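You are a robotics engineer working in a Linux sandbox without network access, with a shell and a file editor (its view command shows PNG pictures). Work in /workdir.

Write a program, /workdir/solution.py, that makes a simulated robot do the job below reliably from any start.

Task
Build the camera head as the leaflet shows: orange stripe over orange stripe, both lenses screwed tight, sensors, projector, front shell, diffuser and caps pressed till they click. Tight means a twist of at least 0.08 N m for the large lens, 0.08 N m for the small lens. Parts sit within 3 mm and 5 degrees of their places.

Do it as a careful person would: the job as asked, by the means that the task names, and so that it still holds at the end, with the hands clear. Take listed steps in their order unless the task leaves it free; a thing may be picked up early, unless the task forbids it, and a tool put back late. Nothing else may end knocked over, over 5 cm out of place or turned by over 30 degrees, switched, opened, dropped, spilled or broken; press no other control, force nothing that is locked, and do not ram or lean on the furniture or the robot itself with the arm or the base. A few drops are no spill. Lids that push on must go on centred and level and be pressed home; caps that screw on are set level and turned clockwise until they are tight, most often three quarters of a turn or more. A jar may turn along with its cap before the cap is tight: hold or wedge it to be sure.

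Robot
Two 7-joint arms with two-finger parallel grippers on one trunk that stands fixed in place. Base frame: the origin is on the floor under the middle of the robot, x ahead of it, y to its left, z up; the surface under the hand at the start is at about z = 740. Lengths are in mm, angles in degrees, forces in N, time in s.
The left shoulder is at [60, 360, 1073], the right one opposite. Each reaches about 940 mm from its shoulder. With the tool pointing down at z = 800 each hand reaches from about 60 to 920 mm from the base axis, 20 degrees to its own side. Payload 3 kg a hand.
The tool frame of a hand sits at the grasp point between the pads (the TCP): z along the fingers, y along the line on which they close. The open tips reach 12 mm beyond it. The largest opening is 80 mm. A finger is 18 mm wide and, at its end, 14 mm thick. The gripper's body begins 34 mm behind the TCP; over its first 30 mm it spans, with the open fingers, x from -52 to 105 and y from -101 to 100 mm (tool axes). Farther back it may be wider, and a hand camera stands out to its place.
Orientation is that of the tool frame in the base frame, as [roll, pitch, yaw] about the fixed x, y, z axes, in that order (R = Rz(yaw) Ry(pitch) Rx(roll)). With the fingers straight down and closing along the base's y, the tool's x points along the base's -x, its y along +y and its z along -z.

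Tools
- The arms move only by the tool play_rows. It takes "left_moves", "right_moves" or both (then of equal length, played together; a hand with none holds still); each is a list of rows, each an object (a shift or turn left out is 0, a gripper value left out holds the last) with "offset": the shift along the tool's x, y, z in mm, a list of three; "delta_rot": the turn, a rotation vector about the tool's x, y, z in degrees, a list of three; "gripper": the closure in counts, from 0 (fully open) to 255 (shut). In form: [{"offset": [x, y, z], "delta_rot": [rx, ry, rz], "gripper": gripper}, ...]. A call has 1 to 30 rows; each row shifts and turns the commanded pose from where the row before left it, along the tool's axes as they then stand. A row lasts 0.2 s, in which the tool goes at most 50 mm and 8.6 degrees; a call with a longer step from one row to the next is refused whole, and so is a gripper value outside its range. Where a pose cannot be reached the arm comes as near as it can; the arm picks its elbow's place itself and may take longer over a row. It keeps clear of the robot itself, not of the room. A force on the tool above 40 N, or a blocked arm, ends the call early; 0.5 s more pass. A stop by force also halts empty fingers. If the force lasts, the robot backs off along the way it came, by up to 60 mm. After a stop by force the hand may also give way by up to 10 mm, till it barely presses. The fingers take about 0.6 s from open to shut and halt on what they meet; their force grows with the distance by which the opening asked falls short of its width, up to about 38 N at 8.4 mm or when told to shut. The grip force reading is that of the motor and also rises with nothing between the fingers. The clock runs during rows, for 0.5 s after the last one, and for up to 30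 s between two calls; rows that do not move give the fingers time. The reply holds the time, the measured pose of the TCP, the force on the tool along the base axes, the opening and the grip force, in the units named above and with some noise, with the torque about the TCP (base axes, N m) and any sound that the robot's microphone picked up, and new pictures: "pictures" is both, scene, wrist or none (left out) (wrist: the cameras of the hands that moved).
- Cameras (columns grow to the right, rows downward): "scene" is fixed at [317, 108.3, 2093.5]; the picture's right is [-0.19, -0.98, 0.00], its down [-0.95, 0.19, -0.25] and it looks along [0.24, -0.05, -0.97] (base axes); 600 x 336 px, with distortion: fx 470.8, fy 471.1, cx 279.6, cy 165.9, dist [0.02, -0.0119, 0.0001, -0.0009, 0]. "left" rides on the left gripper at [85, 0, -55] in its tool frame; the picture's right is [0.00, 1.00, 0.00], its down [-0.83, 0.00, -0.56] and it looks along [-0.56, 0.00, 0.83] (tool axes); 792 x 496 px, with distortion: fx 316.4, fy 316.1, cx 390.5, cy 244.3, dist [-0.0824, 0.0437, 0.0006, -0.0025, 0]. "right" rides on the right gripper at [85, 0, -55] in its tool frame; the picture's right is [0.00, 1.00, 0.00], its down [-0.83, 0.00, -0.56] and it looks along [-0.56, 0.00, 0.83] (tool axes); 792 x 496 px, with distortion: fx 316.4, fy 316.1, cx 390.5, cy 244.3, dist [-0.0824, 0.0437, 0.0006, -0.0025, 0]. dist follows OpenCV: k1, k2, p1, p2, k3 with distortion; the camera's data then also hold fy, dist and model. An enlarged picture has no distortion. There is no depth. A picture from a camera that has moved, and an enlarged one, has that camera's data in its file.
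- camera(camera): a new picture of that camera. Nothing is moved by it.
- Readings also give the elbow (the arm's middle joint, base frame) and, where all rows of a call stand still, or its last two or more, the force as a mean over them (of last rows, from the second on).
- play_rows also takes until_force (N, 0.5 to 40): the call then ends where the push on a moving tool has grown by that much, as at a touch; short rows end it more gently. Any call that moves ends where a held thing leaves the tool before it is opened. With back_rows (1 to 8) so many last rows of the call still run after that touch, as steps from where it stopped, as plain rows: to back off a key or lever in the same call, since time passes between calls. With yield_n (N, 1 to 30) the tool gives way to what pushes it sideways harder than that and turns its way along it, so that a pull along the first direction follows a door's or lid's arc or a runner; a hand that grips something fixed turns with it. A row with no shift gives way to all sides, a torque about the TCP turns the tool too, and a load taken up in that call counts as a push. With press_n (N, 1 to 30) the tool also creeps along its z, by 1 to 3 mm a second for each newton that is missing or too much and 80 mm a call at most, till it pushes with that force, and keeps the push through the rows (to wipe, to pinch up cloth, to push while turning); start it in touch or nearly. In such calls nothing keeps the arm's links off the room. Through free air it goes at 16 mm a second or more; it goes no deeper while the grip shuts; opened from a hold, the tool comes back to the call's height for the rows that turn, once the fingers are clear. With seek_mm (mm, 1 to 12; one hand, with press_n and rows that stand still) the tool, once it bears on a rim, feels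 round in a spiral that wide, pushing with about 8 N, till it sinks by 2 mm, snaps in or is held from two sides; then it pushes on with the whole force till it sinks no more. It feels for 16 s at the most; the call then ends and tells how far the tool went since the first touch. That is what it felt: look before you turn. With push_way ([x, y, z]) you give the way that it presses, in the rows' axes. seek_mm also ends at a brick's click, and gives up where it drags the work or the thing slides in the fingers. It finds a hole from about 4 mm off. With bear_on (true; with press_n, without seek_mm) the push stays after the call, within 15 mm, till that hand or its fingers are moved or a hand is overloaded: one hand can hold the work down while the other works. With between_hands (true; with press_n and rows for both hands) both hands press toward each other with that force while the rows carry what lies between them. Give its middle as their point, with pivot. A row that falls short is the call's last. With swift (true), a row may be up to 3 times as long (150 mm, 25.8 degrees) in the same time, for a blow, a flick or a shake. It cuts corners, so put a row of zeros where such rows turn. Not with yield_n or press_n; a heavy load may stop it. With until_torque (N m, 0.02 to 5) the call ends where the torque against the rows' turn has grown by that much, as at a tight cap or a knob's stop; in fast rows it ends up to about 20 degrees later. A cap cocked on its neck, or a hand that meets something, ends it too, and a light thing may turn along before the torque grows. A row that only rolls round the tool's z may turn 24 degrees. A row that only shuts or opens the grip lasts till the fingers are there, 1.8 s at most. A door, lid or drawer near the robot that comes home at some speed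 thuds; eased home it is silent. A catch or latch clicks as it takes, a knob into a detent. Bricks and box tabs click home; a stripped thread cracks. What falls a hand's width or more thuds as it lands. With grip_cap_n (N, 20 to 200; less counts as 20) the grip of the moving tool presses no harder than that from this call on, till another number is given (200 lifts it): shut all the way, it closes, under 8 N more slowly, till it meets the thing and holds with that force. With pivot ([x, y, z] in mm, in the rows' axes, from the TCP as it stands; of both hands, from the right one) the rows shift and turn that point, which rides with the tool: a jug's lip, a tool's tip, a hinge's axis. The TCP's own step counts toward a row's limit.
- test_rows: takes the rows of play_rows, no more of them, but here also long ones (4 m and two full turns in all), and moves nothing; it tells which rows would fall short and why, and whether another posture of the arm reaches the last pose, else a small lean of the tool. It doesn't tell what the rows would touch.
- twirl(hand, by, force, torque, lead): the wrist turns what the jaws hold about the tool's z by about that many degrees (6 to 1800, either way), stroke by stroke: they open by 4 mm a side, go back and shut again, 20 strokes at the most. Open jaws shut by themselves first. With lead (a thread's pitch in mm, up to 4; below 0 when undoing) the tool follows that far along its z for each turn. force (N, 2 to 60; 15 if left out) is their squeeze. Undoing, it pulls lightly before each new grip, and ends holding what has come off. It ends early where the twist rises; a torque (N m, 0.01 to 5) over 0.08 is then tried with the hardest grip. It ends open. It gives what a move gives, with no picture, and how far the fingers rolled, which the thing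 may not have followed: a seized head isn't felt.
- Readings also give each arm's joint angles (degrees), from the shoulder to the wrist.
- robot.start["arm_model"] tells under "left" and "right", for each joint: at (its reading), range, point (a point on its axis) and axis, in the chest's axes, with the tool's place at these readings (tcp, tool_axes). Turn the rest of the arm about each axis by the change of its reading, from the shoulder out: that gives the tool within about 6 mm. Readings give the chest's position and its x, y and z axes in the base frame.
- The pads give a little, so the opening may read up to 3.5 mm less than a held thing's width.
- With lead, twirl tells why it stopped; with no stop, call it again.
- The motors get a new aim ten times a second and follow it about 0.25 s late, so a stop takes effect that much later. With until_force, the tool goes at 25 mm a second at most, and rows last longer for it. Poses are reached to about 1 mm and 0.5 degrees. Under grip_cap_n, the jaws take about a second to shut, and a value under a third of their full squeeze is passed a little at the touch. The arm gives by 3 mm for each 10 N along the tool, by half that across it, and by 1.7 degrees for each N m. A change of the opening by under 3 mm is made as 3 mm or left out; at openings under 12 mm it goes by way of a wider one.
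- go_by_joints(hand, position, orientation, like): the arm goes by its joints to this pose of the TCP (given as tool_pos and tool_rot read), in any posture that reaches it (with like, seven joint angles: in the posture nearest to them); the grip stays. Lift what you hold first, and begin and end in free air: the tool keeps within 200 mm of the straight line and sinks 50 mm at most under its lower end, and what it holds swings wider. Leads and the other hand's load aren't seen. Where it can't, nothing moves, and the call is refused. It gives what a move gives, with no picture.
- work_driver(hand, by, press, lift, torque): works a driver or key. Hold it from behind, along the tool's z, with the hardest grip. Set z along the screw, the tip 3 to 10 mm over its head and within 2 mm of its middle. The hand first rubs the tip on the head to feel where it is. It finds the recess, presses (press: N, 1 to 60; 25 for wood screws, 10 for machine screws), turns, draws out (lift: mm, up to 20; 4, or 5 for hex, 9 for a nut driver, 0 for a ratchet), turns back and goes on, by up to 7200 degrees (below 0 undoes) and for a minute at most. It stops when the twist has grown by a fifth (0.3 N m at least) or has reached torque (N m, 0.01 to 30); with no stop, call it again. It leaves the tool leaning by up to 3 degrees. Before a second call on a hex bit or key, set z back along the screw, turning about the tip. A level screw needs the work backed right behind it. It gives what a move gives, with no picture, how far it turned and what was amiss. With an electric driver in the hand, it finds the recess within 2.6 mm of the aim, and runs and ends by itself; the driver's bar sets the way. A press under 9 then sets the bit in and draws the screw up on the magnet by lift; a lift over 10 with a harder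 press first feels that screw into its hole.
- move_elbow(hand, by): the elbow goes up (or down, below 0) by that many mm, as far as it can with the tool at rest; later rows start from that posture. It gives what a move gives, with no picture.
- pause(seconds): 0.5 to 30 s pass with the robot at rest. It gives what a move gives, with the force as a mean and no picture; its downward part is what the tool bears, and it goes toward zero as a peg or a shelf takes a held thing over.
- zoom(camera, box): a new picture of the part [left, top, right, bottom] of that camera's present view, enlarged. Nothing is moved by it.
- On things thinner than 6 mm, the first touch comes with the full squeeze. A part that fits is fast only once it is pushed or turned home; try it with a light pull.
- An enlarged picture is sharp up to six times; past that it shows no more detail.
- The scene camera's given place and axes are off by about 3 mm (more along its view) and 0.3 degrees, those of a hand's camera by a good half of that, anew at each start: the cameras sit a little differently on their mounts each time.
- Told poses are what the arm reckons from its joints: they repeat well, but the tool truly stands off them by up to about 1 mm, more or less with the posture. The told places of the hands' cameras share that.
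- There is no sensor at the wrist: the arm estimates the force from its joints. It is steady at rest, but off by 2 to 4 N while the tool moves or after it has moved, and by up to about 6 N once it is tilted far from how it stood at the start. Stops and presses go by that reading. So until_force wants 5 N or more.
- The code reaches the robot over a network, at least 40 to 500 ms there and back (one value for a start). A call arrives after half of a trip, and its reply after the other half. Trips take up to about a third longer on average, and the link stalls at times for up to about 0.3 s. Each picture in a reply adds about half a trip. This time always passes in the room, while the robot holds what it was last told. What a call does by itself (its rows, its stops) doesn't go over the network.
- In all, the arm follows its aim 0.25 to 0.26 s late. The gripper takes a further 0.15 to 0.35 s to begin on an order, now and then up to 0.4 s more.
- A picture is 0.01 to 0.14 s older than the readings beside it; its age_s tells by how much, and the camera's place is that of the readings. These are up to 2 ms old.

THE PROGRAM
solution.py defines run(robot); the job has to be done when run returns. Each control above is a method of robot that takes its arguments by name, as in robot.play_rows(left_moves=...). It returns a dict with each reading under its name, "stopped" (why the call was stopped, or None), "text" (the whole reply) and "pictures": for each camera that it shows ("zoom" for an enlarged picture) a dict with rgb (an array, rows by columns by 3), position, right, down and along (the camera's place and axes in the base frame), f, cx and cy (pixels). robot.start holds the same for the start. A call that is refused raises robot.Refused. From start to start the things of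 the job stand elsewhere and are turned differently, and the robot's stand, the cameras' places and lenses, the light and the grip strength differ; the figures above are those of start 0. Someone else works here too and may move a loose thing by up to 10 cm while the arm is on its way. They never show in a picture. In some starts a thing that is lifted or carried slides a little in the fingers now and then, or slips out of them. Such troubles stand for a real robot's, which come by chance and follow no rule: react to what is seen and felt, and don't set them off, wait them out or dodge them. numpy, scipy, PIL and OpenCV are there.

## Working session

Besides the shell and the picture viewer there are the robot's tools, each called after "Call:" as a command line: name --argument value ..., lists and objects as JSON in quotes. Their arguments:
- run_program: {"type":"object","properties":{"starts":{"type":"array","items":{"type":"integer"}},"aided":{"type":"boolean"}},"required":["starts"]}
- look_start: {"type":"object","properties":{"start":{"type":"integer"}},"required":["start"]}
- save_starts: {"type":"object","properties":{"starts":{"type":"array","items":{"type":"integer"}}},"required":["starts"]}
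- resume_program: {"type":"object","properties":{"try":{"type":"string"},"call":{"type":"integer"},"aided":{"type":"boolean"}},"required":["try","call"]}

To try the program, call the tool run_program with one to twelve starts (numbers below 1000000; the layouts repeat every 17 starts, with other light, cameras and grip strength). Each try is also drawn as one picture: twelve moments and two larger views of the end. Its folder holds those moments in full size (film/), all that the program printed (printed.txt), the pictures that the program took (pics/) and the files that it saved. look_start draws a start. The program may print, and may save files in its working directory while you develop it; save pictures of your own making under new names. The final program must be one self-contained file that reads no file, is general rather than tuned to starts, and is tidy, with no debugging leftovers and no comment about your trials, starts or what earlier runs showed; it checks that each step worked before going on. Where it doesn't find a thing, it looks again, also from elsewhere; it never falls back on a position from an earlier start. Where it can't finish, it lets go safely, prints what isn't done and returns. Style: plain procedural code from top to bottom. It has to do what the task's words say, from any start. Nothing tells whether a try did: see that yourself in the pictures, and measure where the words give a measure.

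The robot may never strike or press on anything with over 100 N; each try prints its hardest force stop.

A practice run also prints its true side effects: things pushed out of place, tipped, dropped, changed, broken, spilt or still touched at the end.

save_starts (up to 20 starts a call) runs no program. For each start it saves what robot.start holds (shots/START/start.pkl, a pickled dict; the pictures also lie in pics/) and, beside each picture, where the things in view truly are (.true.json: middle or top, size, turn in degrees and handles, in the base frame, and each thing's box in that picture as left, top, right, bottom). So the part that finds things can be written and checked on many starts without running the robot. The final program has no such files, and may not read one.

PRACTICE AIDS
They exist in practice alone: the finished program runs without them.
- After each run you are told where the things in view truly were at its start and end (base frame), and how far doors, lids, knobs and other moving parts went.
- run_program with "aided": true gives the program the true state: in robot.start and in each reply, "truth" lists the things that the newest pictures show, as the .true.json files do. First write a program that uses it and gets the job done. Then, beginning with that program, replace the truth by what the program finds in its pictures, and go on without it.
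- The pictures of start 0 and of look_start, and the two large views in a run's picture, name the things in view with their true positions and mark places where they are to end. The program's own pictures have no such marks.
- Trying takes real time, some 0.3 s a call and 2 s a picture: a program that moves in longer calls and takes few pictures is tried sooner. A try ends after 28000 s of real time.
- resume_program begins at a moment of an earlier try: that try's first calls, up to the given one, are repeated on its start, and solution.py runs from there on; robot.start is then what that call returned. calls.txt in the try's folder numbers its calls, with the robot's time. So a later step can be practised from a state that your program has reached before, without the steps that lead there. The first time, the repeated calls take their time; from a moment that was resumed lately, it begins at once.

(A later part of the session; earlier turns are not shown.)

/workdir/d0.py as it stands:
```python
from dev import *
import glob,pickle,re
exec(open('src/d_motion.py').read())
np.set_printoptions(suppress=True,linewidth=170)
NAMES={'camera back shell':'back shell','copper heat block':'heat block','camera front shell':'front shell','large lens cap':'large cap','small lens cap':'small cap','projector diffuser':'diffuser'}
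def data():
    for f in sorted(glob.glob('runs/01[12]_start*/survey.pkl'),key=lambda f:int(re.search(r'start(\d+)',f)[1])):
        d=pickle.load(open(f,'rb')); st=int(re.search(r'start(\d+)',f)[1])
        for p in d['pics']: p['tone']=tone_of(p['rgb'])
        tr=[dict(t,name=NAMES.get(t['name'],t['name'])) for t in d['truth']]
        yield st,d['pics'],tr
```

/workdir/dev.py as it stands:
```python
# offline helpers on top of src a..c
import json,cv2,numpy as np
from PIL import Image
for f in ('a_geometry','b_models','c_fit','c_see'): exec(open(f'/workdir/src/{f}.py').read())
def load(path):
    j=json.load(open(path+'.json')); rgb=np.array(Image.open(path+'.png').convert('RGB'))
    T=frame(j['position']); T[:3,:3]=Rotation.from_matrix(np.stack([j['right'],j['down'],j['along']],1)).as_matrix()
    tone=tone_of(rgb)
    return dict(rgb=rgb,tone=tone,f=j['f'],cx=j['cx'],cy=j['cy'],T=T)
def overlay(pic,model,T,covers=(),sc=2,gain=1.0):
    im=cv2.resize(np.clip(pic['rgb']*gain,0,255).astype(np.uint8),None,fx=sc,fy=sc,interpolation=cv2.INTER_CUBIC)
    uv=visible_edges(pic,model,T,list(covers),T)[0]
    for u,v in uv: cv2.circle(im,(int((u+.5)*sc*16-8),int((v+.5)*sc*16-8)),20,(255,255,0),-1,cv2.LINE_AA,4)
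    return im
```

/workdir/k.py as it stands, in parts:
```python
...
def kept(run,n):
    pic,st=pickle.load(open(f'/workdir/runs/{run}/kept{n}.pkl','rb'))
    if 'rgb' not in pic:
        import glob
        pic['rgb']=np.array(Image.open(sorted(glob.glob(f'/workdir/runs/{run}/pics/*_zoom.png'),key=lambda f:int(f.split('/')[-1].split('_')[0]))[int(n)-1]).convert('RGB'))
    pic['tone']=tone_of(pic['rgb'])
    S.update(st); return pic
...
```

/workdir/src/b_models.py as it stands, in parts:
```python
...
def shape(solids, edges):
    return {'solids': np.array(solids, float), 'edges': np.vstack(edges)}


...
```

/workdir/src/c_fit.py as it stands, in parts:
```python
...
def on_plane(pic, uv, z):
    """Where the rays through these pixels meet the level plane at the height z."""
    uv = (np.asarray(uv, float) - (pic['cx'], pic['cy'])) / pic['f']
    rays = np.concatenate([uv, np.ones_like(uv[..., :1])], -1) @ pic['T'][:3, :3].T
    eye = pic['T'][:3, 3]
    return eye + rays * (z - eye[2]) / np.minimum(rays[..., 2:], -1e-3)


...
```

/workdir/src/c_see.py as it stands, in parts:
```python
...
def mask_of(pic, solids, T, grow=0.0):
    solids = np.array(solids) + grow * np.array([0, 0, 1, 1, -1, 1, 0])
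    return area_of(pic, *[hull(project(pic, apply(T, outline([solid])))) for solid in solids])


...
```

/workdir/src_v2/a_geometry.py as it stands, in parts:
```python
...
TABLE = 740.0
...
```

```bash
cd /workdir && cat src/d_motion.py src/e_plan.py
```

```text
# ---------------------------------------------------------------- the arms and the room that they have

HANDS = ('left', 'right')
SIDE = {'left': 1, 'right': -1}
MOUNT = frame((85, 0, -55), 0, -np.degrees(np.arctan2(85, 125))) @ frame(yaw=90)
# Palm, camera with its stalk, the box opposite, and the wrist, in the tool frame.
BODY = np.array([box(22, 101, -70, -34), box(30, 104, -110, -70), box(13, 14, -88, -51, (87, 0)), box(6, 14, -80, -57, (105, 0)),
                 box(25, 5, -104, -72, (52, 0)), box(14, 17, -86, -47, (-39, 0)), box(40, 42, -148, -105, (-32, 48)),
                 box(48, 48, -260, -105)], float)
BODY_CORNERS = outline(BODY)
GIVE = 0.3  # mm per N along the tool


def other(hand):
    return 'right' if hand == 'left' else 'left'


def reading(hand, key):
    return S['reply'][f'{hand}_{key}']


def measured(hand):
    T = frame(reading(hand, 'tool_pos'))
    T[:3, :3] = Rotation.from_euler('xyz', reading(hand, 'tool_rot'), degrees=True).as_matrix()
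    return T


def bearing(hand, T):
    d = T[:3, 3] - S['shoulder'][hand]
    return np.degrees(np.arctan2(d[1], d[0]))


def wrist_turn(hand, T):
    """The tool's yaw against the arm's bearing, counted from the middle of the last joint's range."""
    return wrap(yaw_of(T) - bearing(hand, T) + 45 * SIDE[hand])


def wrist_of(hand, T):
    """The way from the shoulder to the wrist at this pose of the tool."""
    axis = T[:3, 2]
    d = T[:3, 3] - 207 * axis - S['shoulder'][hand]
    return d - 88 * unit(d - axis * (d @ axis))


def stretch(hand, T):
    """How far the wrist is from the shoulder; the straight arm spans 719 mm."""
    return norm(wrist_of(hand, T))


def wrist_bend(hand, T):
    """How far the tool is bent in from the line of the forearm, and how far to the side, with the elbow up."""
    d = wrist_of(hand, T)
    at_wrist = np.arccos(min((d @ d + 393 ** 2 - 327 ** 2) / (2 * 393 * norm(d)), 1))
    forearm = 78 + np.degrees(np.arcsin(unit(d)[2]) - at_wrist)
    outward, sideways, up = T[:3, 2] @ frame(yaw=np.degrees(np.arctan2(d[1], d[0])))[:3, :3]
    return forearm - np.degrees(np.arctan2(outward, -up)), abs(np.degrees(np.arcsin(sideways)))


def in_reach(hand, T, spare=0.0):
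    return 260 < stretch(hand, T) < 708 - spare and abs(wrist_turn(hand, T)) < 156 - spare


def drawn_in(hand, T, distance):
    return frame(-distance * frame(yaw=bearing(hand, T))[:3, 0]) @ T


def obstacles(*but):
    """Points in all that stands on the table."""
    but += S['held'][:1] if S['held'] else ()
    return np.vstack([S['leaflet']] + [apply(T, filled(solids_of(name))) for name, T in S['at'].items() if name not in but])


def distance(points, solids, T):
    """The least distance of the points from the solids at the pose T, up to 40 mm."""
    points = apply(inv(T), points)
    middle = np.c_[solids[:, :2], solids[:, 4:6].mean(1)]
    half = np.c_[solids[:, 2:4], np.ptp(solids[:, 4:6], axis=1) / 2]
    points = points[((points > (middle - half).min(0) - 40) & (points < (middle + half).max(0) + 40)).all(1)]
    return norm(np.maximum(np.abs(points[:, None] - middle) - half, 0), axis=2).min(initial=40)


def room(T, gap, points):
    """How far the hand stays from the points, and its body from the table."""
    above_table = apply(T, BODY_CORNERS)[:, 2].min() - TABLE
    return min(distance(points, hand_solids(gap)[1:], T), distance(points, BODY, T), above_table)


# ---------------------------------------------------------------- moving


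def counts(gap):
    return int(np.clip(round(255 * (1 - gap / 80)), 0, 255))


def play(hand, rows, **options):
    """Plays the rows; tells whether they ran to their end."""
    for i in range(0, len(rows), 30):
        S['reply'] = S['robot'].play_rows(**{f'{hand}_moves': rows[i:i + 30]}, **options)
        S['clicked'] |= 'snap' in S['reply']['text'] or 'click' in S['reply']['text']
        if S['reply']['stopped']:
            log('stopped', S['reply']['stopped'], quiet='until_force' in options and 'changed by as much' in S['reply']['stopped'])
            S['aim'][hand] = measured(hand)
            return False
    return True


def set_gap(hand, gap, most_squeeze=200):
    for _ in range(2):
        if play(hand, [{'gripper': counts(gap)}], grip_cap_n=most_squeeze):
            return


def between(hand, a, b, step):
    """Poses from a to b on a straight line, turning the way that the wrist allows; b alone if the two are the same."""
    turn = wrist_turn(hand, b) + bearing(hand, b) - wrist_turn(hand, a) - bearing(hand, a)
    rest = untwist(inv(frame(yaw=turn) @ a) @ b)[3:]
    n = int(max(1, np.ceil(norm(b[:3, 3] - a[:3, 3]) / step), np.ceil((abs(turn) + norm(rest)) / 8.4)))
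    poses = []
    for s in np.arange(1, n + 1) / n:
        T = frame(yaw=s * turn) @ a @ twist(np.r_[0, 0, 0, s * rest])
        T[:3, 3] = a[:3, 3] + s * (b[:3, 3] - a[:3, 3])
        poses.append(T)
    return poses


def path(hand, stops, step):
    return [stops[0]] + [T for a, b in zip(stops, stops[1:]) for T in between(hand, a, b, step)]


def move(hand, *targets, step=40.0, **options):
    """Goes through the targets in straight lines; tells whether nothing stopped it."""
    poses = path(hand, [S['aim'][hand], *targets], step)
    steps = [untwist(inv(a) @ b) for a, b in zip(poses, poses[1:])]
    S['aim'][hand] = poses[-1]
    return play(hand, [{'offset': d[:3].tolist(), 'delta_rot': d[3:].tolist()} for d in steps], **options)


def go(hand, *targets, step=40.0):
    """A move through free air that comes to rest at each target; tells whether it got there.

    Rows count from the pose that was last commanded, which readings show only with some scatter; so the aim is
    drawn a part of the way toward the reading, and all the way if the hand ends wide of it."""
    for _ in range(2):
        if not move(hand, *[T for T in targets for _ in range(2)], step=step):
            return False
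        error = untwist(inv(targets[-1]) @ measured(hand))
        wide = max(norm(error[:3]), 2 * norm(error[3:]))
        S['aim'][hand] = targets[-1] @ twist(error * (1 if wide > 1.8 else 0.3))
        if wide <= 1.8:
            return True
        log('wide', hand, error.round(1), round(stretch(hand, targets[-1])), round(wrist_turn(hand, targets[-1])), targets[-1], reading(hand, 'joint angles'), S['reply']['text'][-300:].split('\n')[-1], quiet=wide < 4)
        targets = targets[-1:]
    return wide < 4


def lower(hand, T, step, force=8):
    """Goes straight down to T, or till it touches something; gives how far above T it ends."""
    if not move(hand, T, step=step, until_force=force) and 'measured one' not in S['reply']['stopped']:
        S['aim'][hand] = at_height(T, measured(hand)[2, 3])
    return measured(hand)[2, 3] - T[2, 3]


def route(hand, goal):
    """Stops on a way to the goal, up, across and down, that keeps the hand and its load clear and within reach."""
    start, points, gap = S['aim'][hand], obstacles(), reading(hand, 'finger_gap')
    load = (solids_of(S['held'][0]), S['held'][1]) if S['held'] else None
    lowest = max(start[2, 3], goal[2, 3])
    if norm(start[:2, 3] - goal[:2, 3]) > 100:
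        lowest = max(lowest, TABLE + 55 + (norm(load[1][:3, 3]) if load else 70))
    best = None
    for z, pull in itertools.product(lowest + np.arange(0, 240, 15), (0, 120)):
        a, b = at_height(start, z), at_height(goal, z)
        stops = [a, *[drawn_in(hand, T, pull) for T in (a, b) if pull and T[0, 3] > 600], b]
        poses = path(hand, stops, 20)
        clear = min(min(room(T, gap, points), distance(points, load[0], T @ load[1]) if load else 40) for T in poses)
        merit = min(clear, 12) - max(0, max(stretch(hand, T) for T in poses) - 712)
        if best is None or merit > best[0] + 1:
            best = merit, stops
        if merit >= 12:
            break
    log('route', round(best[0], 1), quiet=best[0] > 6)
    stops = [start, *best[1], goal]
    return [b for a, b in zip(stops, stops[1:]) if norm(untwist(inv(a) @ b)) > 1] or [goal]


def travel(hand, goal):
    """Clears the other hand out of the way, then goes to the goal; tells whether it got there."""
    park(other(hand))
    S['parked'].discard(hand)
    return go(hand, *route(hand, goal), goal, step=30 if S['held'] else 45)


def elbow_astray(hand):
    return abs(reading(hand, 'joint angles')[2]) > 65


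def park(hand):
    """Takes the hand to its own side, and brings the elbow back up if it has swung round."""
    if hand not in S['parked']:
        T = tool_pose((380, 440 * SIDE[hand], TABLE + 230))
        if go(hand, *route(hand, T), step=45) and elbow_astray(hand):
            log('ELBOW', hand, reading(hand, 'joint angles'))
            S['reply'] = S['robot'].go_by_joints(hand=hand, position=T[:3, 3].tolist(), orientation=[180, 0, 180],
                                                 like=S['robot'].start[f'{hand}_joint angles'])
            S['aim'][hand] = measured(hand)
            log('now', reading(hand, 'joint angles'), measured(hand))
        S['parked'].add(hand)


# ---------------------------------------------------------------- the hand cameras


def snap(hand, points=None):
    """A picture without distortion, enlarged on the points if some are given."""
    lens_data = S['robot'].start['pictures'][hand]
    size = np.array(lens_data['rgb'].shape[1::-1], float)
    low, high = np.zeros(2), size
    tool = measured(hand)
    if points is not None:
        uv = np.clip(project(dict(lens_data, T=tool @ S['mount'][hand]), points), 0, size)
        half = size * np.clip((np.ptp(uv, axis=0) / size).max() * 0.53, 1 / 12, 0.5)
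        middle = np.clip((uv.max(0) + uv.min(0)) / 2, half, size - half)
        low, high = middle - half, middle + half
    picture = S['robot'].zoom(camera=hand, box=[int(v) for v in np.r_[low, high]])['pictures']['zoom']
    axes = np.stack([picture['right'], picture['down'], picture['along']], 1)
    tool[:3, :3] = Rotation.from_matrix(axes @ MOUNT[:3, :3].T).as_matrix()
    S['n'] = S.get('n', 0) + 1  # log
    return {'n': S['n'], 'rgb': picture['rgb'], 'tone': tone_of(picture['rgb']), 'f': picture['f'], 'cx': picture['cx'], 'cy': picture['cy'],
            'T': tool @ S['mount'][hand], 'tool': tool, 'fingers': (hand_solids(reading(hand, 'finger_gap')), tool)}


def calibrate(hand):
    """Finds how the camera sits on its mount from where it sees the finger pads at two openings."""
    views = []
    for gap in (72, 14):
        set_gap(hand, gap)
        gap = reading(hand, 'finger_gap')
        pic = snap(hand, apply(measured(hand), outline([box(16, gap / 2 + 18, -8, 14)])))
        views.append((dict(pic, T=MOUNT), finger_pads(gap), []))
    guess = twist(search_edges(*views[0][:2], frame(), [], frame(), np.array([6.0, 6, 6, 0, 0, 0])))
    T, matched = fit(views, guess, np.zeros(6), (4, 4, 4, 0.15, 0.15, 0.15), guess @ frame(MOUNT[:3, 3]))
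    S['mount'][hand] = inv(T) @ MOUNT
    log('calibrated', hand, round(matched, 2), (S['mount'][hand][:3, 3] - MOUNT[:3, 3]).round(2))
    return matched > 0.6


# ---------------------------------------------------------------- choosing grips and places

TILTS = (0, 8, -8, 15, -15, 22, -22, 30, -28, 38)


def width(name, G):
    """The part's width between the pads with the grip G, which is the tool's pose in the part's frame."""
    return PARTS[name]['size'][0 if abs(G[0, 1]) > 0.7 else 1]


def tip_depth(tilt):
    return 12 * np.cos(np.radians(tilt)) + 9 * abs(np.sin(np.radians(tilt)))


def grip(name, yaw, tilt):
    """A grip from above; a tilted tool stands higher, so that its tips reach no lower."""
    x, z = PARTS[name]['grip']
    return tool_pose((x, 0, max(z, solids_of(name)[:, 5].max() - 28) + max(tip_depth(tilt) - 12, 0)), yaw, tilt)


def lowest_tcp(tilt):
    """The least height over the table at which the tips and the hand's body clear it."""
    return max(tip_depth(tilt) + 2, 4.2 - apply(tool_pose((0, 0, 0), 0, tilt), BODY_CORNERS)[:, 2].min())


def side_grips(name, T, tilts=None):
    """Grips on a part that rests at T on its side or on its head, with the camera toward the end that is to come up.

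    Without tilts they are those for turning it up: the hand leans so that it can lean a quarter turn the other way."""
    middle = middle_of(name, T)
    half_height = middle[2] - apply(T, outline(solids_of(name)))[:, 2].min()
    if lying(T):
        yaws, half_length = [np.degrees(np.arctan2(T[1, 2], T[0, 2]))], PARTS[name]['size'][2] / 2
    else:
        yaws, half_length = yaw_of(T) + np.arange(0, 360, min(PARTS[name]['turn'], 180) or 15), PARTS[name]['size'][0] / 2
    grips = []
    for yaw, tilt in itertools.product(yaws, tilts or [-35 if 'lens' in name else -32]):
        ahead = 0 if tilts or not lying(T) else np.clip(lowest_tcp(tilt + 90) - half_length, 0, 0.4 * half_length)
        above = max(lowest_tcp(tilt) - half_height, half_height - 14, 0)
        grips.append(inv(T) @ frame(middle, yaw) @ tool_pose((ahead, 0, above), 180, tilt))
    return grips


def let_go_height(name):
    """The circuit board is let go on its pins just above its seat, where the fingers still clear the walls."""
    return 2.3 if name == 'circuit board' else 0.0


def strain(hand, T, gap, points, least):
    """How awkward the pose is, the more so if it has failed before; infinite if it is out of reach or leaves the
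    hand less than the least room."""
    if not in_reach(hand, T, 4) or not in_reach(hand, raised(T, 50), 4):
        return np.inf
    clear = room(T, gap, points)
    if clear < least:
        return np.inf
    bend, aside = wrist_bend(hand, T)
    turn = abs(wrist_turn(hand, T)) + np.degrees(np.arctan2(aside, max(bend, 0) + 20))
    failures = sum(h == hand and norm(untwist(inv(P) @ T)) < 25 for h, P in S['failed'])
    return (max(stretch(hand, T) - 675, 0) / 2 + max(turn - 120, 0) / 2 + turn / 30 + 3 * max(aside / 2 - bend - 5, 0)
            + abs(tilt_of(T)) + 3 * max(least + 7 - clear, 0) + 35 * failures)


def pick_strain(hand, name, T, G, points):
    """The strain of a grip on the part at T, with a small price on a change of hand or yaw, so that plans last."""
    change = 6 if hand in S['parked'] else min(abs(wrap(yaw_of(T @ G) - yaw_of(S['aim'][hand]))) / 10, 5)
    return strain(hand, T @ G, width(name, G) + 9, points, 3) + change


def best_seat(hand, name, G, points):
    """The least strain with which the hand brings the part to its seat with this grip, and the part's turn there."""
    is_round = PARTS[name]['turn'] == 0
    options = [(np.inf, 0)]
    for turn in range(0, 360, 15 if is_round else max(PARTS[name]['turn'], 180)):
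        T = raised(seat_of(name, turn), let_go_height(name)) @ G
        askew = abs(wrap(yaw_of(T) - yaw_of(S['at'][BASE]), 180)) if is_round else 0
        if askew < 38:
            options.append((strain(hand, T, width(name, G) + 7, points, 2 if is_round else 0.1) + askew / 6, turn))
    return min(options)


def fitting_grips(name):
    """The grips with which the part can go in: a lens needs an upright tool, a part that clicks nearly so."""
    yaws = (90, -90) if name == 'heat block' else (0, 180) if PARTS[name]['turn'] else range(0, 360, 15)
    tilts = TILTS[:1 if 'lens' in name else 3 if PARTS[name]['clicks'] else 7]
    return [grip(name, yaw, tilt) for tilt in tilts for yaw in yaws]


def seat_in_reach(name):
    points = obstacles(name)
    return any(best_seat(hand, name, G, points)[0] < np.inf for G in fitting_grips(name) for hand in HANDS)


def fitting_plan(name, T, points):
    """The best (cost, hand, grip) that takes the part from the pose T to its seat."""
    best = np.inf, None, None
    for G, hand in itertools.product(fitting_grips(name), HANDS):
        cost = pick_strain(hand, name, T, G, points) + (3 * abs(tilt_of(G)) if PARTS[name]['clicks'] else 0)
        if cost < best[0]:
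            best = min(best, (cost + best_seat(hand, name, G, points)[0], hand, G), key=cost_of)
    return best


def lifting_plan(name, T, grips, points):
    """The best (cost, hand, grip) out of these grips that lifts the part from the pose T."""
    return min(((pick_strain(hand, name, T, G, points), hand, G) for hand in HANDS for G in grips), key=cost_of)


def next_plan(name, T, points):
    """The plan that fits the part, or turns it up if it has tipped over."""
    if upright(T):
        return fitting_plan(name, T, points)
    return lifting_plan(name, T, side_grips(name, T), points)


def fetching_plan(name, T, points):
    """The plan that just lifts the part, to set it down in a better place."""
    if not upright(T):
        return lifting_plan(name, T, side_grips(name, T, (0, -10, 10, -20, 20, 30)), points)
    yaws = range(0, 360, 15 if PARTS[name]['turn'] == 0 else 90 if PARTS[name]['size'][0] < 60 else 180)
    return lifting_plan(name, T, [grip(name, yaw, tilt) for yaw in yaws for tilt in TILTS], points)


def cost_of(plan):
    return plan[0]


def choose(name):
    """What to do next with the part: (whether it goes straight to its seat or is turned up, hand, grip), or None."""
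    points, T = obstacles(name), S['at'][name]
    plan, direct = next_plan(name, T, points), True
    if plan[0] > 90:
        cost, hand, G = fetching_plan(name, T, points)
        if cost + (1000 if name in S['set down'] else 60) < plan[0]:
            plan, direct = (cost, hand, G), False
    log('plan', name, direct, round(plan[0], 1), plan[1], None if plan[2] is None else (round(yaw_of(plan[2])), round(tilt_of(plan[2]))))
    return (direct, *plan[1:]) if plan[0] < np.inf else None


def will_be_hemmed_in(name):
    """Whether the growing assembly will leave the hand no room to take this part when its turn comes."""
    before = list(PARTS)[:list(PARTS).index(name)]
    points = np.vstack([obstacles(name, *before)] + [apply(seat_of(n), filled(PARTS[n]['model']['solids'])) for n in before])
    return fetching_plan(name, S['at'][name], points)[0] == np.inf


def ends_in_reach(T):
    """Whether both ends of the back shell at the pose T are well within reach of a hand that points down."""
    return all(any(in_reach(hand, T @ tool_pose((x, 0, 40), yaw), 25) for hand in HANDS for yaw in (0, 180))
               for x in (-78, 78))


def free_place(hand, name, G, rest):
    """A pose on the table where the hand can set the part down on this rest, and go on from there; or None."""
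    points, rest = obstacles(name), raised(rest, max(lowest_tcp(tilt_of(rest @ G)) - 1.9 - (rest @ G)[2, 3], 0))
    radius = norm(apply(rest, outline(solids_of(name)))[:, :2], axis=1).max()
    grid = np.array([(x, y, TABLE) for x in range(380, 740, 20) for y in range(-320, 321, 20)], float)
    clear = KDTree(points[:, :2]).query(grid[:, :2])[0] - radius
    near = S['aim'][hand][:2, 3] if name == BASE else (S['at'][BASE][:2, 3] + (520, 0)) / 2
    order = np.argsort(norm(grid[:, :2] - near, axis=1) + 6 * np.maximum(55 - clear, 0))
    best = np.inf, None
    for k, i in enumerate(order[clear[order] > (-25 if radius > 60 else 15)][::3]):
        if any(norm(P[:2, 3] - grid[i, :2]) < 50 for _, P in S['failed']):
            continue
        for turn in (0, 25, -25, 50, -50, 75, -75, 100, -100, 125, -125, 150, -150, 180):
            T = frame(grid[i], yaw_of(S['aim'][hand]) - yaw_of(rest @ G) + turn) @ rest
            cost = strain(hand, T @ G, width(name, G) + 12, points, 2) - abs(tilt_of(T @ G)) + k + abs(turn) / 20
            if cost < best[0] and distance(points, solids_of(name), T) > 15:
                if name == BASE:
                    cost += abs(turn) if ends_in_reach(T) else np.inf
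                elif name == S['step'] or not upright(T):
                    cost += min(next_plan(name, T, points)[0], 200)
                best = min(best, (cost, T), key=cost_of)
        if best[0] < k + (45 if upright(rest) else 100):
            break
    return best[1]
```

```bash
cd /workdir && cat src/f_task.py src/z_log.py
```

```text
# ---------------------------------------------------------------- taking a part and setting it down


def holds(hand):
    """Whether the part is still between the fingers; one that is not counts as lost on the hand's last way."""
    if S['held']:
        name, held = S['held']
        if abs(reading(hand, 'finger_gap') - width(name, inv(held))) < 5:
            S['held at'] = measured(hand)
            return True
        log('DROPPED', name, reading(hand, 'finger_gap'), measured(hand), S['held at'])
        S['at'][name], S['held'] = frame((*(S['held at'] + measured(hand))[:2, 3] / 2, TABLE)), None
        S['lost'].add(name)
        set_gap(hand, max(reading(hand, 'finger_gap') + 8, 20))
        go(hand, raised(measured(hand), 60))
    return False


def take(hand, name, G):
    """Measures the part from above and from between the fingers, then grips it; tells whether it holds it."""
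    if elbow_astray(hand):
        park(hand)
    before = S['at'][name]
    T, points = before @ G, obstacles(name)
    gap = width(name, G) + max((9, 12, 16), key=lambda play: min(room(T, width(name, G) + play, points), 10) + play / 100)
    set_gap(hand, gap)
    level = tool_pose(T[:3, 3] + 75 * Z, yaw_of(T))
    if not travel(hand, [*open_views(hand, level, [(55, 0), (25, 0), (0, 0)]), raised(T, 75)][0]):
        S['failed'].append((hand, T))
        return False
    above = inspect(hand, name, any_way=name != BASE)
    T = S['at'][name] @ G
    if not above or norm(untwist(inv(before) @ S['at'][name])[3:]) > 20 or room(T, gap, points) < 1.5 or not in_reach(hand, T):
        return False
    there = travel(hand, raised(T, 58)) and (lower(hand, T, 5) < 1.5 or lower(hand, T, 2) < 1.5)
    if there and abs(tilt_of(T)) < 31:  # beyond that the camera looks too flat along the table
        pic = snap(hand, around(solids_of(name), S['at'][name], 8))
        views = [(view, covers(view, name)) for view in (pic, above)]
        turn = free_turn(name, before, 2)
        there = fit_level(views[:1], model_of(name), S['at'][name], 3, turn)[1] > 0.45
        both = fit_level(views, model_of(name), S['at'][name], 1, turn, 0.7)[0]
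        log('at grip', there, (both - S['at'][name])[:3, 3].round(2), keep=pic)
        T = both @ G
    if not there:
        log('NOT THERE', name, measured(hand), T)
        S['lost'].add(name)
        S['failed'].append((hand, T))
        go(hand, raised(S['aim'][hand], 70))
        return False
    go(hand, T)
    set_gap(hand, 0)
    # The pads centre the part and square it up; along them it stays where it was.
    d = untwist(inv(T) @ measured(hand))
    S['held'] = name, twist(np.array([-d[0], 0, -d[2], 0, -d[4], 0])) @ inv(G)
    S['taken at'] = S['at'].pop(name) if name != BASE else S['at'][name]
    S['held at'], S['seen'] = T, S['held'][1]
    log('gripped', reading(hand, 'finger_gap'), reading(hand, 'grip_force'))
    if not holds(hand):
        S['failed'].append((hand, T))
        return False
    follow_slide(hand, first=True)
    go(hand, raised(T, 25), step=10)
    return holds(hand)


def follow_slide(hand, first=False):
    """Looks whether the part has slid in the fingers and takes that up; tells whether its pose there is known.

    Small differences at the first look are the camera's own, and later looks are compared with that one."""
    now = seen_in_hand(hand)
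    if now is None:
        return False
    name, held = S['held']
    slide = now @ inv(S['seen'])
    d = untwist(slide)
    if norm(d[:3]) > (1.2 if first else 0.8) or abs(d[4]) > 1.4:
        log('SLID', name, d.round(1), first)
        S['held'], S['seen'] = (name, slide @ held), now
    elif first:
        S['seen'] = now
    return True


def release(hand, play=7):
    """Takes the push off the part, opens the fingers and lifts them clear."""
    name, held = S['held']
    move(hand, measured(hand), step=3)
    set_gap(hand, width(name, inv(held)) + play)
    S['held'] = None
    go(hand, raised(S['aim'][hand], 25), raised(S['aim'][hand], 65), step=20)


def set_down(hand, turn_up=False):
    """Sets the held part down on a free place, else where it came from; with turn_up after a quarter turn."""
    name, held = S['held']
    rest = resting(name, S['taken at'] @ inv(held) @ frame(pitch=90 * turn_up) @ held)
    for last in (False, False, True):
        T = None if last or BASE in S['lost'] else free_place(hand, name, inv(S['held'][1]), rest)
        log('set down', name, T)
        T = S['taken at'] if T is None else T
        there = travel(hand, raised(T @ inv(S['held'][1]), 30))
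        if holds(hand) and there:
            follow_slide(hand)
            goal = raised(T @ inv(S['held'][1]), -0.7)
            there = go(hand, raised(goal, 12), step=10) and (lower(hand, goal, 2) < 4 or lower(hand, goal, 1) < 4)
        if not holds(hand):
            return
        if there or last:
            release(hand, 12)
            S['at'][name] = T if T is S['taken at'] else at_height(T, TABLE + rest[2, 3])
            S['set down'].add(name)
            return
        S['failed'].append((hand, T @ inv(held)))
        go(hand, raised(measured(hand), 40))


def move_aside(name):
    """Lifts a part and sets it down in a better place; tells whether a hand could get at it."""
    for _ in range(4):
        if name in S['lost'] and not find_again(name):
            return False
        cost, hand, G = fetching_plan(name, S['at'][name], obstacles(name))
        log('aside', name, round(cost, 1))
        if cost == np.inf:
            return False
        if take(hand, name, G):
            set_down(hand)
            return True
    return False


# ---------------------------------------------------------------- putting a part in

# Where a part that meets the rim of its seat is tried next, along and across the pads.
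SHIFTS = np.array(sorted(itertools.product((0, 0.8, -0.8, 1.6, -1.6), (0, 0.7, -0.7, 1.4, -1.4)), key=norm)[:17])
HARDEST_PUSH = 35


def hover(name, turn):
    """The tool's pose with the held part over its seat, clear of all that is built."""
    return at_height(seat_of(name, turn), TABLE + solids_of(BASE)[:, 5].max() + 18) @ inv(S['held'][1])


def measure_seat(hand, name, turn):
    """Measures the part that takes this one up from two places, and ends over it; gives the seat's pose, or None."""
    if PARTS[name]['size'][0] > 100:  # a long part hides all that is under it
        looks = open_views(hand, raised(hover(name, turn), 25), [(0, 75), (0, -75), (0, 110), (0, -110)])[:2]
    else:
        looks = open_views(hand, raised(hover(name, turn), 15), [(55, 0), (30, 0), (0, 50), (0, -50), (-40, 0)])[:1] + [None]
    pics = []
    for look in looks:
        if not travel(hand, hover(name, turn) if look is None else look):
            return None
        pic = inspect(hand, BASE) if not pics or look is not None else snap(hand, around(solids_of(name), seat_of(name), 28))
        if pic is None:
            return None
        pics.append(pic)
    if not pics:
        return None
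    base = PARTS[name]['base']
    T, matched = fit_level([(pic, covers(pic, base)) for pic in pics], model_of(base), seat_of(base), 1.2,
                           free_turn(base, frame(), 0.6), 0.7)
    log('seat', round(matched, 2), untwist(inv(seat_of(base)) @ T)[[0, 1, 2, 5]].round(2), keep=pics[-1])
    if matched < 0.5 or looks[-1] is not None and not travel(hand, hover(name, turn)):
        return None
    return T @ inv(PARTS[base]['seat']) @ PARTS[name]['seat'] @ frame(yaw=turn)


def enter(hand, name, seat, shifts):
    """Lowers the held part into its seat, with these shifts in turn while it meets the rim; tells whether it is in."""
    p, rubber = PARTS[name], 'bumper' in name
    if rubber:  # its slot is a close fit, and narrows in a hard grip
        shifts = shifts * (0.75, 0.55)
        set_gap(hand, 0, 20)
    for count, shift in enumerate(shifts):
        if count % 3 == 0 and not follow_slide(hand) and count == 0:
            return False
        goal = frame(frame(yaw=yaw_of(S['aim'][hand]))[:3, :2] @ shift) @ seat @ inv(S['held'][1])
        if 'lens' in name and (abs(S['held'][1][0, 3]) > 1.3 or abs(tilt_of(goal)) > 2):
            return False  # it would wobble round the tool's axis
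        if rubber and count == 0:  # passes the shell's top edge on the outside
            outside = frame(2.2 * seat[:3, 0]) @ goal
            go(hand, raised(outside, 52), step=10)
            lower(hand, raised(outside, 44), 2)
        go(hand, raised(goal, p['rim'] + 3), step=12)
        error = (measured(hand) - goal)[:2, 3]  # log
        bottom = let_go_height(name) or -4.5
        height = lower(hand, raised(goal, bottom), *((2.0, 14) if rubber else (1.2, 8))) + bottom
        log('touch', tuple(shift.round(2).tolist()), round(height, 2), error.round(2), (measured(hand) - goal)[:2, 3].round(2), np.array(reading(hand, 'force')), S['clicked'])
        if not holds(hand) or height < -3.7:
            return False
        if height < p['entered']:
            return True
        move(hand, at_height(S['aim'][hand], goal[2, 3] + p['rim'] + 3), step=8)
    return False


def press(hand, most):
    """Pushes straight down, step by step, till a click is heard or the push is at its most.

    The arm gives askew under load, so the aim yields to the sideways force that grows with the push."""
    at_touch = np.array(reading(hand, 'force'))
    for _ in range(24):
        force = np.array(reading(hand, 'force'))
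        spare = most - force[2]
        if S['clicked'] or spare < 2:
            break
        step = np.r_[0.12 * (force - at_touch)[:2], -min(2.2, GIVE * spare)]
        if not move(hand, frame(step) @ S['aim'][hand], step=1.3):
            break
    log('pressed', np.array(reading(hand, 'force')), round((measured(hand) - S['aim'][hand])[2, 3], 1), S['clicked'])


def push_home(hand, name):
    """Presses on the part's top with the fingers shut."""
    top = seat_of(name) @ frame((PARTS[name]['grip'][0], 0, PARTS[name]['size'][2] + 12))
    T = tool_pose(top[:3, 3], yaw_of(S['aim'][hand]))
    set_gap(hand, 0)
    if travel(hand, raised(T, PARTS[name]['rim'] + 12)):
        lower(hand, raised(T, -3), 1.5)
        press(hand, HARDEST_PUSH if PARTS[name]['clicks'] else 12)
        move(hand, measured(hand), step=3)
        go(hand, raised(T, 65), step=20)


def twirl(hand, by, torque):
    """Turns what is between the fingers, clockwise above zero; tells whether the twist rose to this torque."""
    S['reply'] = S['robot'].twirl(hand=hand, by=by, force=25, torque=torque, lead=float(np.sign(by)))
    S['aim'][hand] = measured(hand)
    log('twirl', measured(hand), S['reply'].get('fingers rolled'), S['reply']['stopped'])
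    return 'torque asked' in (S['reply']['stopped'] or '')


def screw(hand):
    """Runs the lens down its thread and tightens it well beyond the twist asked for; tells whether it is tight.

    A lens that gets tight in under three turns is cocked."""
    rolled = 0
    for _ in range(5):
        stopped = twirl(hand, 800, 0.12)
        rolled += S['reply']['fingers rolled']
        if stopped and twirl(hand, 40, 0.24):
            return rolled > 1080
    return False


def unscrew(hand):
    """Turns the lens back out and keeps hold of it."""
    twirl(hand, -1800, 0.6)
    set_gap(hand, 0)


def picture_of_seat(hand, name):
    """A picture of the assembly with this part in it, and all that may hide the rest of the assembly there."""
    pic = snap(hand, np.vstack([around(solids_of(BASE), S['at'][BASE], 12), around(solids_of(name), seat_of(name), 8)]))
    return pic, covers(pic, BASE) + [(solids_of(name), seat_of(name))]


def follow_turn(hand, name):
    """Measures the assembly anew, as it may have turned along with this lens."""
    views = [picture_of_seat(hand, name)]
    guesses = [seat_of(name, turn) @ inv(PARTS[name]['seat']) for turn in range(0, -41, -8)]
    T, matched = max((fit_level(views, model_of(BASE), T, 6, 5) for T in guesses), key=lambda f: f[1])
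    log('turned', round(matched, 2), T, keep=views[0][0])
    if matched > 0.55:
        S['at'][BASE] = T
    else:
        S['lost'].add(BASE)


def height_over_seat(hand, name):
    """How far the part stands above its seat as the camera sees it, from several places if need be; or None.

    The assembly is measured in the same picture, so that the camera's own errors cancel."""
    looks = open_views(hand, raised(S['aim'][hand], 10), [(40, 0), (0, 50), (0, -50), (-40, 0)])
    for look in [None, *looks[:2]]:
        if look is not None:
            travel(hand, look)
        pic, hiding = picture_of_seat(hand, name)
        reach = 1.5 if look is None else 4
        seat = fit_level([(pic, hiding)], model_of(BASE), S['at'][BASE], reach, reach)[0] @ PARTS[name]['seat']
        fits = [fit([(pic, model_of(name), covers(pic, name))], raised(seat, z), (0, 0, 3.5, 0, 0, 0), (0.3, 0.3, 9, 0.1, 0.1, 0.1))
                for z in np.arange(0, PARTS[name]['rim'] + 3, 5)]
        T, matched = max(fits, key=lambda f: f[1])
        log('seated', name, round(matched, 2), untwist(inv(seat) @ T)[2].round(2), keep=pic)
        if matched > 0.62:
            return (T - seat)[2, 3]
    return None


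def make_fast(hand, name, seat):
    """Presses or screws the part home, lets go and checks it; one that is not home counts as loose again."""
    clicks = PARTS[name]['clicks']
    if 'lens' in name:
        if not screw(hand):
            unscrew(hand)
            return False
        release(hand)
        follow_turn(hand, name)
        return True
    if clicks or (measured(hand) @ S['held'][1] - seat)[2, 3] > 3:
        press(hand, HARDEST_PUSH if clicks else 20)
    log('home', name, round((measured(hand) @ S['held'][1] - seat)[2, 3], 2), S['clicked'])
    release(hand)
    for pushed in (False, True):
        if clicks and S['clicked']:
            return True
        height = height_over_seat(hand, name)
        if not clicks and height is not None and abs(height) < 2.2:
            return True
        if pushed or not clicks and (height or 0) <= 0:
            break
        log('PUSH HOME')
        push_home(hand, name)
    log('NOT HOME', name, height)
    S['at'][name] = raised(seat_of(name), height or 0)
    if height is None:
        S['lost'] |= {BASE, name}
    return False


def put_in(hand, name, G):
    """Brings the held part to its seat and makes it fast; tells whether it is."""
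    turn = best_seat(hand, name, G, obstacles())[1]
    seat = measure_seat(hand, name, turn)
    if not holds(hand):
        return False
    S['clicked'] = False
    # A sensor's slot is hidden, and fits its connector one way in two: what meets the rim at first is turned.
    keyed = PARTS[name]['turn'] == 90
    if seat is not None and enter(hand, name, seat, SHIFTS[:3] if keyed and name not in S['turned'] else SHIFTS):
        return make_fast(hand, name, seat)
    if S['held'] and seat is not None:
        go(hand, hover(name, turn), step=12)
    if S['held'] and seat is not None and keyed:
        S['held'], S['seen'] = (name, S['held'][1] @ frame(yaw=90)), S['seen'] @ frame(yaw=90)
        S['taken at'] = S['taken at'] @ frame(yaw=90)
        S['turned'].add(name)
    else:
        S['failed'].append((hand, seat_of(name, turn) @ G))
    return False


def build_in(name):
    """Takes one step after another till the part is in its seat; tells whether it is."""
    for _ in range(16):
        if not all(find_again(lost) for lost in (BASE, name) if lost in S['lost']):
            return False
        if not seat_in_reach(name):
            if not move_aside(BASE):
                return False
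            continue
        step = choose(name)
        if step is None:
            beside = [n for n in S['at'] if n not in (name, BASE) and norm((S['at'][n] - S['at'][name])[:2, 3]) < 160]
            if not any(move_aside(n) for n in sorted(beside, key=lambda n: norm((S['at'][n] - S['at'][name])[:2, 3]))):
                return False
            continue
        direct, hand, G = step
        if take(hand, name, G):
            if direct and upright(S['taken at']) and put_in(hand, name, G):
                return True
            if holds(hand):
                set_down(hand, turn_up=direct and not upright(S['taken at']))
    return False


def set_up(robot):
    """Parks the hands and finds how their cameras sit; tells whether that worked."""
    S.update({'robot': robot, 'reply': robot.start, 'at': {}, 'fitted': [BASE], 'held': None, 'clicked': False, 'failed': [],
              'lost': set(), 'parked': set(), 'set down': set(), 'turned': set(), 'leaflet': np.zeros((0, 3))})
    S['aim'] = {hand: measured(hand) for hand in HANDS}
    S['mount'] = {hand: MOUNT for hand in HANDS}
    S['shoulder'] = {hand: np.add(robot.start['chest position'], robot.start['arm_model'][hand]['point'][0]) for hand in HANDS}
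    for hand in HANDS:
        park(hand)
    return all(any(calibrate(hand) for _ in range(3)) for hand in HANDS)


def build():
    """Fits the parts in the leaflet's order, and stops at the first that cannot be fitted."""
    for name in list(PARTS)[1:]:
        S['step'], S['failed'] = name, []
        log('=====', name, *[np.round(reading(h, 'joint angles')) for h in HANDS])
        for later in [n for n in S['at'] if n not in (BASE, name)]:
            if will_be_hemmed_in(later):
                move_aside(later)
        if not build_in(name):
            return
        S['fitted'].append(name)


def run(robot):
    try:
        if set_up(robot) and find(list(PARTS), least=6):
            build()
    except robot.Refused as refusal:
        print('A move was refused:', refusal)
        S['aim'] = {hand: measured(hand) for hand in HANDS}
    for hand in HANDS:
        if hand not in S['parked'] and holds(hand):
            set_down(hand)
        park(hand)
    left = [name for name in PARTS if name not in S['fitted']]
    print('Not fitted: ' + ', '.join(left) if left else 'The camera head is built.')


def log(*items, quiet=False, keep=None):
    if quiet:
        return
    out = []
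    for v in items:
        if isinstance(v, np.ndarray) and v.shape == (4, 4):
            v = f'({v[0, 3]:.1f} {v[1, 3]:.1f} {v[2, 3]:.1f} y{yaw_of(v):.1f}' + (f' lean{lean_of(v):.0f})' if 3 < lean_of(v) < 170 else ')')
        elif isinstance(v, np.ndarray):
            v = '[' + ' '.join(f'{x:g}' for x in v.ravel() + 0.0) + ']'
        out.append(str(v))
    if keep is not None:
        import pickle
        out.append(f"#{keep['n']}")
        pickle.dump(({k: v for k, v in keep.items() if k not in ('tone', 'masks', 'rgb')}, {k: v for k, v in S.items() if k in ('at', 'fitted', 'held', 'lost', 'seen', 'taken at')}), open(f"kept{keep['n']}.pkl", 'wb'))
    if items[0] in ('=====',):
        import pickle
        pickle.dump({k: v for k, v in S.items() if k not in ('robot', 'reply')}, open(f"state_{int(S['reply']['clock'])}.pkl", 'wb'))
    with open('log.txt', 'a') as f:
        f.write(f"{S['reply']['clock']:.0f} " + ' '.join(out) + '\n')
```

```bash
cd /workdir && cat t167.py k.py d2.py ed.py; ls runs | tail -40; ls runs/033_start167 runs/033_start167/pics | head -60
```

```text
import sys
sys.argv=['x']; __name__='lib'
exec(open('/workdir/k.py').read())
ims=[]
for n in (9,12):
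    pic=kept('033_start167',n); m=masks_of(pic)
    rgb=cv2.blur(pic['rgb'],(5,5))[::4,::4].reshape(-1,3).astype(float); tint=np.log((rgb[:,::2]+6)/(rgb[:,1:2]+6))
    green=(tint[:,0]<-.15)&(tint[:,1]<-.07)&(tint[:,0]>-.5); print(green.mean(),np.median(rgb[green],0),np.median(rgb,0))
    ims.append(np.hstack([cv2.resize(a,(640,400))[::-1,::-1] for a in (pic['rgb'],np.dstack([m['thing']*np.uint8(255)]*3))]))
Image.fromarray(np.vstack(ims)).save('pics/a.png')
# k.py run n [names...]: overlay of kept pictures
import sys,pickle
exec(open('/workdir/dev.py').read())
def kept(run,n):
    pic,st=pickle.load(open(f'/workdir/runs/{run}/kept{n}.pkl','rb'))
    if 'rgb' not in pic:
        import glob
        pic['rgb']=np.array(Image.open(sorted(glob.glob(f'/workdir/runs/{run}/pics/*_zoom.png'),key=lambda f:int(f.split('/')[-1].split('_')[0]))[int(n)-1]).convert('RGB'))
    pic['tone']=tone_of(pic['rgb'])
    S.update(st); return pic
for f in ('d_motion','e_find','e_plan'): exec(open(f'/workdir/src/{f}.py').read())
def log(*a,**k): pass
if __name__=='__main__':
    ims=[]
    for n in sys.argv[2].split(','):
        pic=kept(sys.argv[1],n); im=None
        for name in sys.argv[3:]:
            T=S['at'][name] if name in S['at'] else seat_of(name)
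            o=overlay(pic,model_of(name),T,covers(pic,name),sc=1); im=o if im is None else np.maximum(im,o)
            print(n,name,len(visible_edges(pic,model_of(name),T,covers(pic,name),T)[0]))
        ims.append(cv2.resize((pic['rgb'] if im is None else im)[::-1,::-1],(640,400)))
    while len(ims)%2: ims.append(ims[0]*0)
    Image.fromarray(np.vstack([np.hstack(ims[i:i+2]) for i in range(0,len(ims),2)])).save('pics/a.png')
from d0 import *
import time,sys
S['fitted']=[BASE]
t0=time.time(); out={}
for st,pics,tr in data():
    seen=[]; paper=[]
    for p in pics:
        seen+=sightings(p,list(PARTS)); paper+=white_edge(p)
    got=identify(seen,list(PARTS)); msg=[]
    for name in PARTS:
        if name not in got: msg.append('MISSING '+name); continue
        sc,T=got[name]; c=middle_of(name,T)
        t=min([t for t in tr if t['name']==name or 'bumper' in name and 'bumper' in t['name']],key=lambda t:norm(c[:2]-t['centre'][:2]))
        d=norm(c[:2]-t['centre'][:2]); per=PARTS[name]['turn']
        dy=wrap(yaw_of(T)-t['yaw'],per) if per else 0
        ly=(not upright(T))!=(t['name']=='small lens' and t['centre'][2]<753)
        if d>6 or abs(dy)>5 or ly or sc<.62: msg.append(f'{name} s={sc:.2f} d={d:.0f} dy={dy:.0f} {"LY" if ly else ""}')
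    P=leaflet_points(paper); F=P[:45]
    lf=[t for t in tr if t['name']=='leaflet']
    print(st,msg,len(P),F[0,:2].round(),F[-1,:2].round(),round(norm(F[0]-F[-1])),F.mean(0)[:2].round(),round(np.degrees(np.arctan2(*(F[0]-F[-1])[1::-1]))), (np.round(lf[0]['centre'][:2]),round(lf[0]['yaw'])) if lf else '')
    out[st]=({n:got[n][1] for n in got},P)
pickle.dump(out,open('layouts.pkl','wb'))
print(time.time()-t0)
def sub(p,a,b):
    p='/workdir/src/'+p+'.py'; s=open(p).read(); assert s.count(a)>=1,(p,a); open(p,'w').write(s.replace(a,b))
def cut(p,a,b,new):
    p='/workdir/src/'+p+'.py'; s=open(p).read(); i=s.index(a); j=s.index(b,i) if b else len(s); open(p,'w').write(s[:i]+new+s[j:])
025_start123
025_start124
025_start126
025_start128
025_start129
025_start130
025_start132
025_start133
025_start135
026_start3
027_start3
028_start139
028_start142
029_start139
030_start139
031_start136
031_start137
031_start138
031_start140
031_start141
031_start144
031_start145
031_start146
031_start148
031_start149
031_start151
031_start152
032_start144
033_start153
033_start154
033_start156
033_start157
033_start158
033_start159
033_start160
033_start162
033_start163
033_start164
033_start166
033_start167
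runs/033_start167:
calls.txt
film
film.png
kept10.pkl
kept11.pkl
kept12.pkl
kept13.pkl
kept14.pkl
kept15.pkl
kept16.pkl
kept17.pkl
kept5.pkl
kept6.pkl
kept7.pkl
kept8.pkl
kept9.pkl
log.txt
pics
printed.txt
solution.py

runs/033_start167/pics:
000_left.json
000_left.png
000_right.json
000_right.png
000_scene.json
000_scene.png
005_zoom.json
005_zoom.png
007_zoom.json
007_zoom.png
009_zoom.json
009_zoom.png
012_zoom.json
012_zoom.png
016_zoom.json
016_zoom.png
019_zoom.json
019_zoom.png
023_zoom.json
023_zoom.png
028_zoom.json
028_zoom.png
031_zoom.json
031_zoom.png
035_zoom.json
035_zoom.png
038_zoom.json
038_zoom.png
042_zoom.json
042_zoom.png
045_zoom.json
045_zoom.png
051_zoom.json
051_zoom.png
055_zoom.json
055_zoom.png
058_zoom.json
```

```bash
cd /workdir && cat runs/033_start167/log.txt | cut -c1-200; ls shots | wc -l; ls shots
```

```text
9 calibrated left 0.99 [0.9 -1.64 -3.14]
11 calibrated right 0.96 [0.97 -0.18 -0.25]
16 look 690 200 #5
20 look 550 330 #6
24 look 400 200 #7
32 look 690 -200 #8
35 look 550 -330 #9
38 look 400 -200 #10
41 look 560 -60 #11
45 look 700 -420 #12
50 look 330 -400 #13
56 look 300 60 #14
61 look 700 420 #15
65 look 330 400 #16
69 look 740 30 #17
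69 found heat block 0.89 (616.1 119.3 740.0 y60.4) 13
69 found colour sensor 0.79 (614.1 200.7 740.0 y80.4) 13
69 found back shell 0.86 (655.2 -22.7 740.0 y84.2) 13
69 found dot projector 0.87 (684.2 110.1 740.0 y80.1) 13
69 found depth sensor 0.88 (759.2 39.7 740.0 y27.7) 13
69 found first bumper 0.88 (495.4 23.8 740.0 y-146.9) 13
69 found circuit board 0.77 (519.6 -195.4 740.0 y107.9) 13
69 found large lens 0.66 (594.3 -216.3 755.0 y76.0 lean90) 13
69 found second bumper 0.82 (691.5 -209.8 740.0 y-165.8) 13
69 found large cap 0.82 (751.8 -215.9 740.0 y0.0) 13
21
0
1
10
11
12
13
14
15
16
17
18
19
2
3
34
4
5
6
7
8
9
```

```bash
cd /workdir && cat d0.py dev.py | head -80; cat > tc.py <<'EOF'
import sys,glob,json
sys.argv=['x']; __name__='lib'
exec(open('/workdir/k.py').read())
def table_of(pic):
    rgb=cv2.blur(pic['rgb'],(5,5))[::4,::4].reshape(-1,3).astype(float)
    h,w=pic['rgb'].shape[:2]
    uv=np.stack(np.meshgrid(np.arange(0,w,4),np.arange(0,h,4)),-1).reshape(-1,2)
    P=on_plane(pic,uv,TABLE)
    ok=(P[:,0]>330)&(P[:,0]<800)&(abs(P[:,1])<480)&~mask_of(pic,*pic['fingers'],4)[uv[:,1],uv[:,0]]
    return np.median(rgb[ok],0),ok.mean()
for run in sorted(glob.glob('runs/03[13]_*')):
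    run=run[5:]
    out=[]
    for n in (5,6,7,8,9,10):
        pic=kept(run,n); c,s=table_of(pic); out.append('%3d %3d %3d'%tuple(c))
    print(run,' | '.join(out))
EOF
python3 tc.py
```

```text
from dev import *
import glob,pickle,re
exec(open('src/d_motion.py').read())
np.set_printoptions(suppress=True,linewidth=170)
NAMES={'camera back shell':'back shell','copper heat block':'heat block','camera front shell':'front shell','large lens cap':'large cap','small lens cap':'small cap','projector diffuser':'diffuser'}
def data():
    for f in sorted(glob.glob('runs/01[12]_start*/survey.pkl'),key=lambda f:int(re.search(r'start(\d+)',f)[1])):
        d=pickle.load(open(f,'rb')); st=int(re.search(r'start(\d+)',f)[1])
        for p in d['pics']: p['tone']=tone_of(p['rgb'])
        tr=[dict(t,name=NAMES.get(t['name'],t['name'])) for t in d['truth']]
        yield st,d['pics'],tr
# offline helpers on top of src a..c
import json,cv2,numpy as np
from PIL import Image
for f in ('a_geometry','b_models','c_fit','c_see'): exec(open(f'/workdir/src/{f}.py').read())
def load(path):
    j=json.load(open(path+'.json')); rgb=np.array(Image.open(path+'.png').convert('RGB'))
    T=frame(j['position']); T[:3,:3]=Rotation.from_matrix(np.stack([j['right'],j['down'],j['along']],1)).as_matrix()
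    tone=tone_of(rgb)
    return dict(rgb=rgb,tone=tone,f=j['f'],cx=j['cx'],cy=j['cy'],T=T)
def overlay(pic,model,T,covers=(),sc=2,gain=1.0):
    im=cv2.resize(np.clip(pic['rgb']*gain,0,255).astype(np.uint8),None,fx=sc,fy=sc,interpolation=cv2.INTER_CUBIC)
    uv=visible_edges(pic,model,T,list(covers),T)[0]
    for u,v in uv: cv2.circle(im,(int((u+.5)*sc*16-8),int((v+.5)*sc*16-8)),20,(255,255,0),-1,cv2.LINE_AA,4)
    return im
031_start136  98 126 107 |  99 128 109 | 112 143 122 | 119 146 121 | 114 140 116 | 111 138 114
031_start137  94 119  98 |  95 122 101 |  96 123 102 | 120 147 120 | 114 139 114 | 118 145 118
031_start138  95 126 110 |  88 118 102 |  87 117 101 |  98 126 109 | 101 130 113 |  99 130 111
031_start140  94 128 111 |  88 120 105 |  94 128 111 | 101 133 116 |  92 121 105 |  93 123 107
031_start141  89 114  95 |  97 126 104 |  92 120 100 |  91 116  98 |  87 112  94 |  90 116  97
031_start144 101 124 104 |  99 123 103 |  98 122 101 |  86 114  97 |  89 117 100 |  86 113  96
031_start145 105 131 111 | 106 135 113 | 105 134 112 |  98 127 111 |  98 127 111 |  95 124 108
031_start146 101 127 109 |  96 123 104 |  92 118 100 |  84 110  95 |  74  97  84 |  84 110  95
031_start148  92 115  96 |  98 124 103 |  86 109  90 | 112 141 118 | 102 129 108 | 112 142 118
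031_start149 105 131 108 | 111 139 116 | 105 132 109 | 119 148 123 | 107 131 110 | 119 149 124
031_start151 107 138 118 | 104 136 115 | 114 150 126 |  91 119 103 |  84 111  95 |  92 122 104
031_start152  97 123 106 | 102 131 112 |  93 122 103 |  98 127 109 |  89 116  99 |  92 121 103
033_start153 101 124 103 | 102 127 106 | 107 132 110 |  82 105  89 |  91 117  99 |  91 118  99
033_start154  85 110  95 |  94 123 106 |  86 113  97 |  95 120 101 |  91 115  97 |  96 122 103
033_start156 106 135 113 |  98 127 106 | 101 131 110 |  86 111  93 |  80 103  87 |  86 112  94
033_start157  93 119 102 | 103 131 113 |  97 125 106 |  97 126 107 | 106 137 116 | 108 140 119
033_start158  85 111  97 |  97 128 111 |  85 113  98 |  88 114  98 |  93 121 104 |  86 113  97
033_start159 105 134 114 | 105 135 114 | 102 132 111 |  91 113  95 |  91 114  95 |  87 111  92
033_start160  70  91  78 |  68  89  76 |  67  88  76 |  93 125 109 |  96 128 111 |  87 118 103
033_start162  83 108  92 | 101 131 111 |  81 107  90 |  93 125 111 |  84 114 101 |  87 119 105
033_start163  76 100  88 |  90 121 105 |  89 119 104 |  96 124 107 |  87 112  96 |  87 114  98
033_start164  84 111  95 |  85 112  95 |  80 106  90 |  96 121 104 |  85 108  92 |  89 115  97
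033_start166  98 123 101 |  90 115  94 |  94 120  97 | 102 126 104 |  85 104  86 |  90 113  92
033_start167  91 114  95 |  83 105  87 |  87 111  92 | 112 112  82 | 115 114  86 |  99 100  73
```

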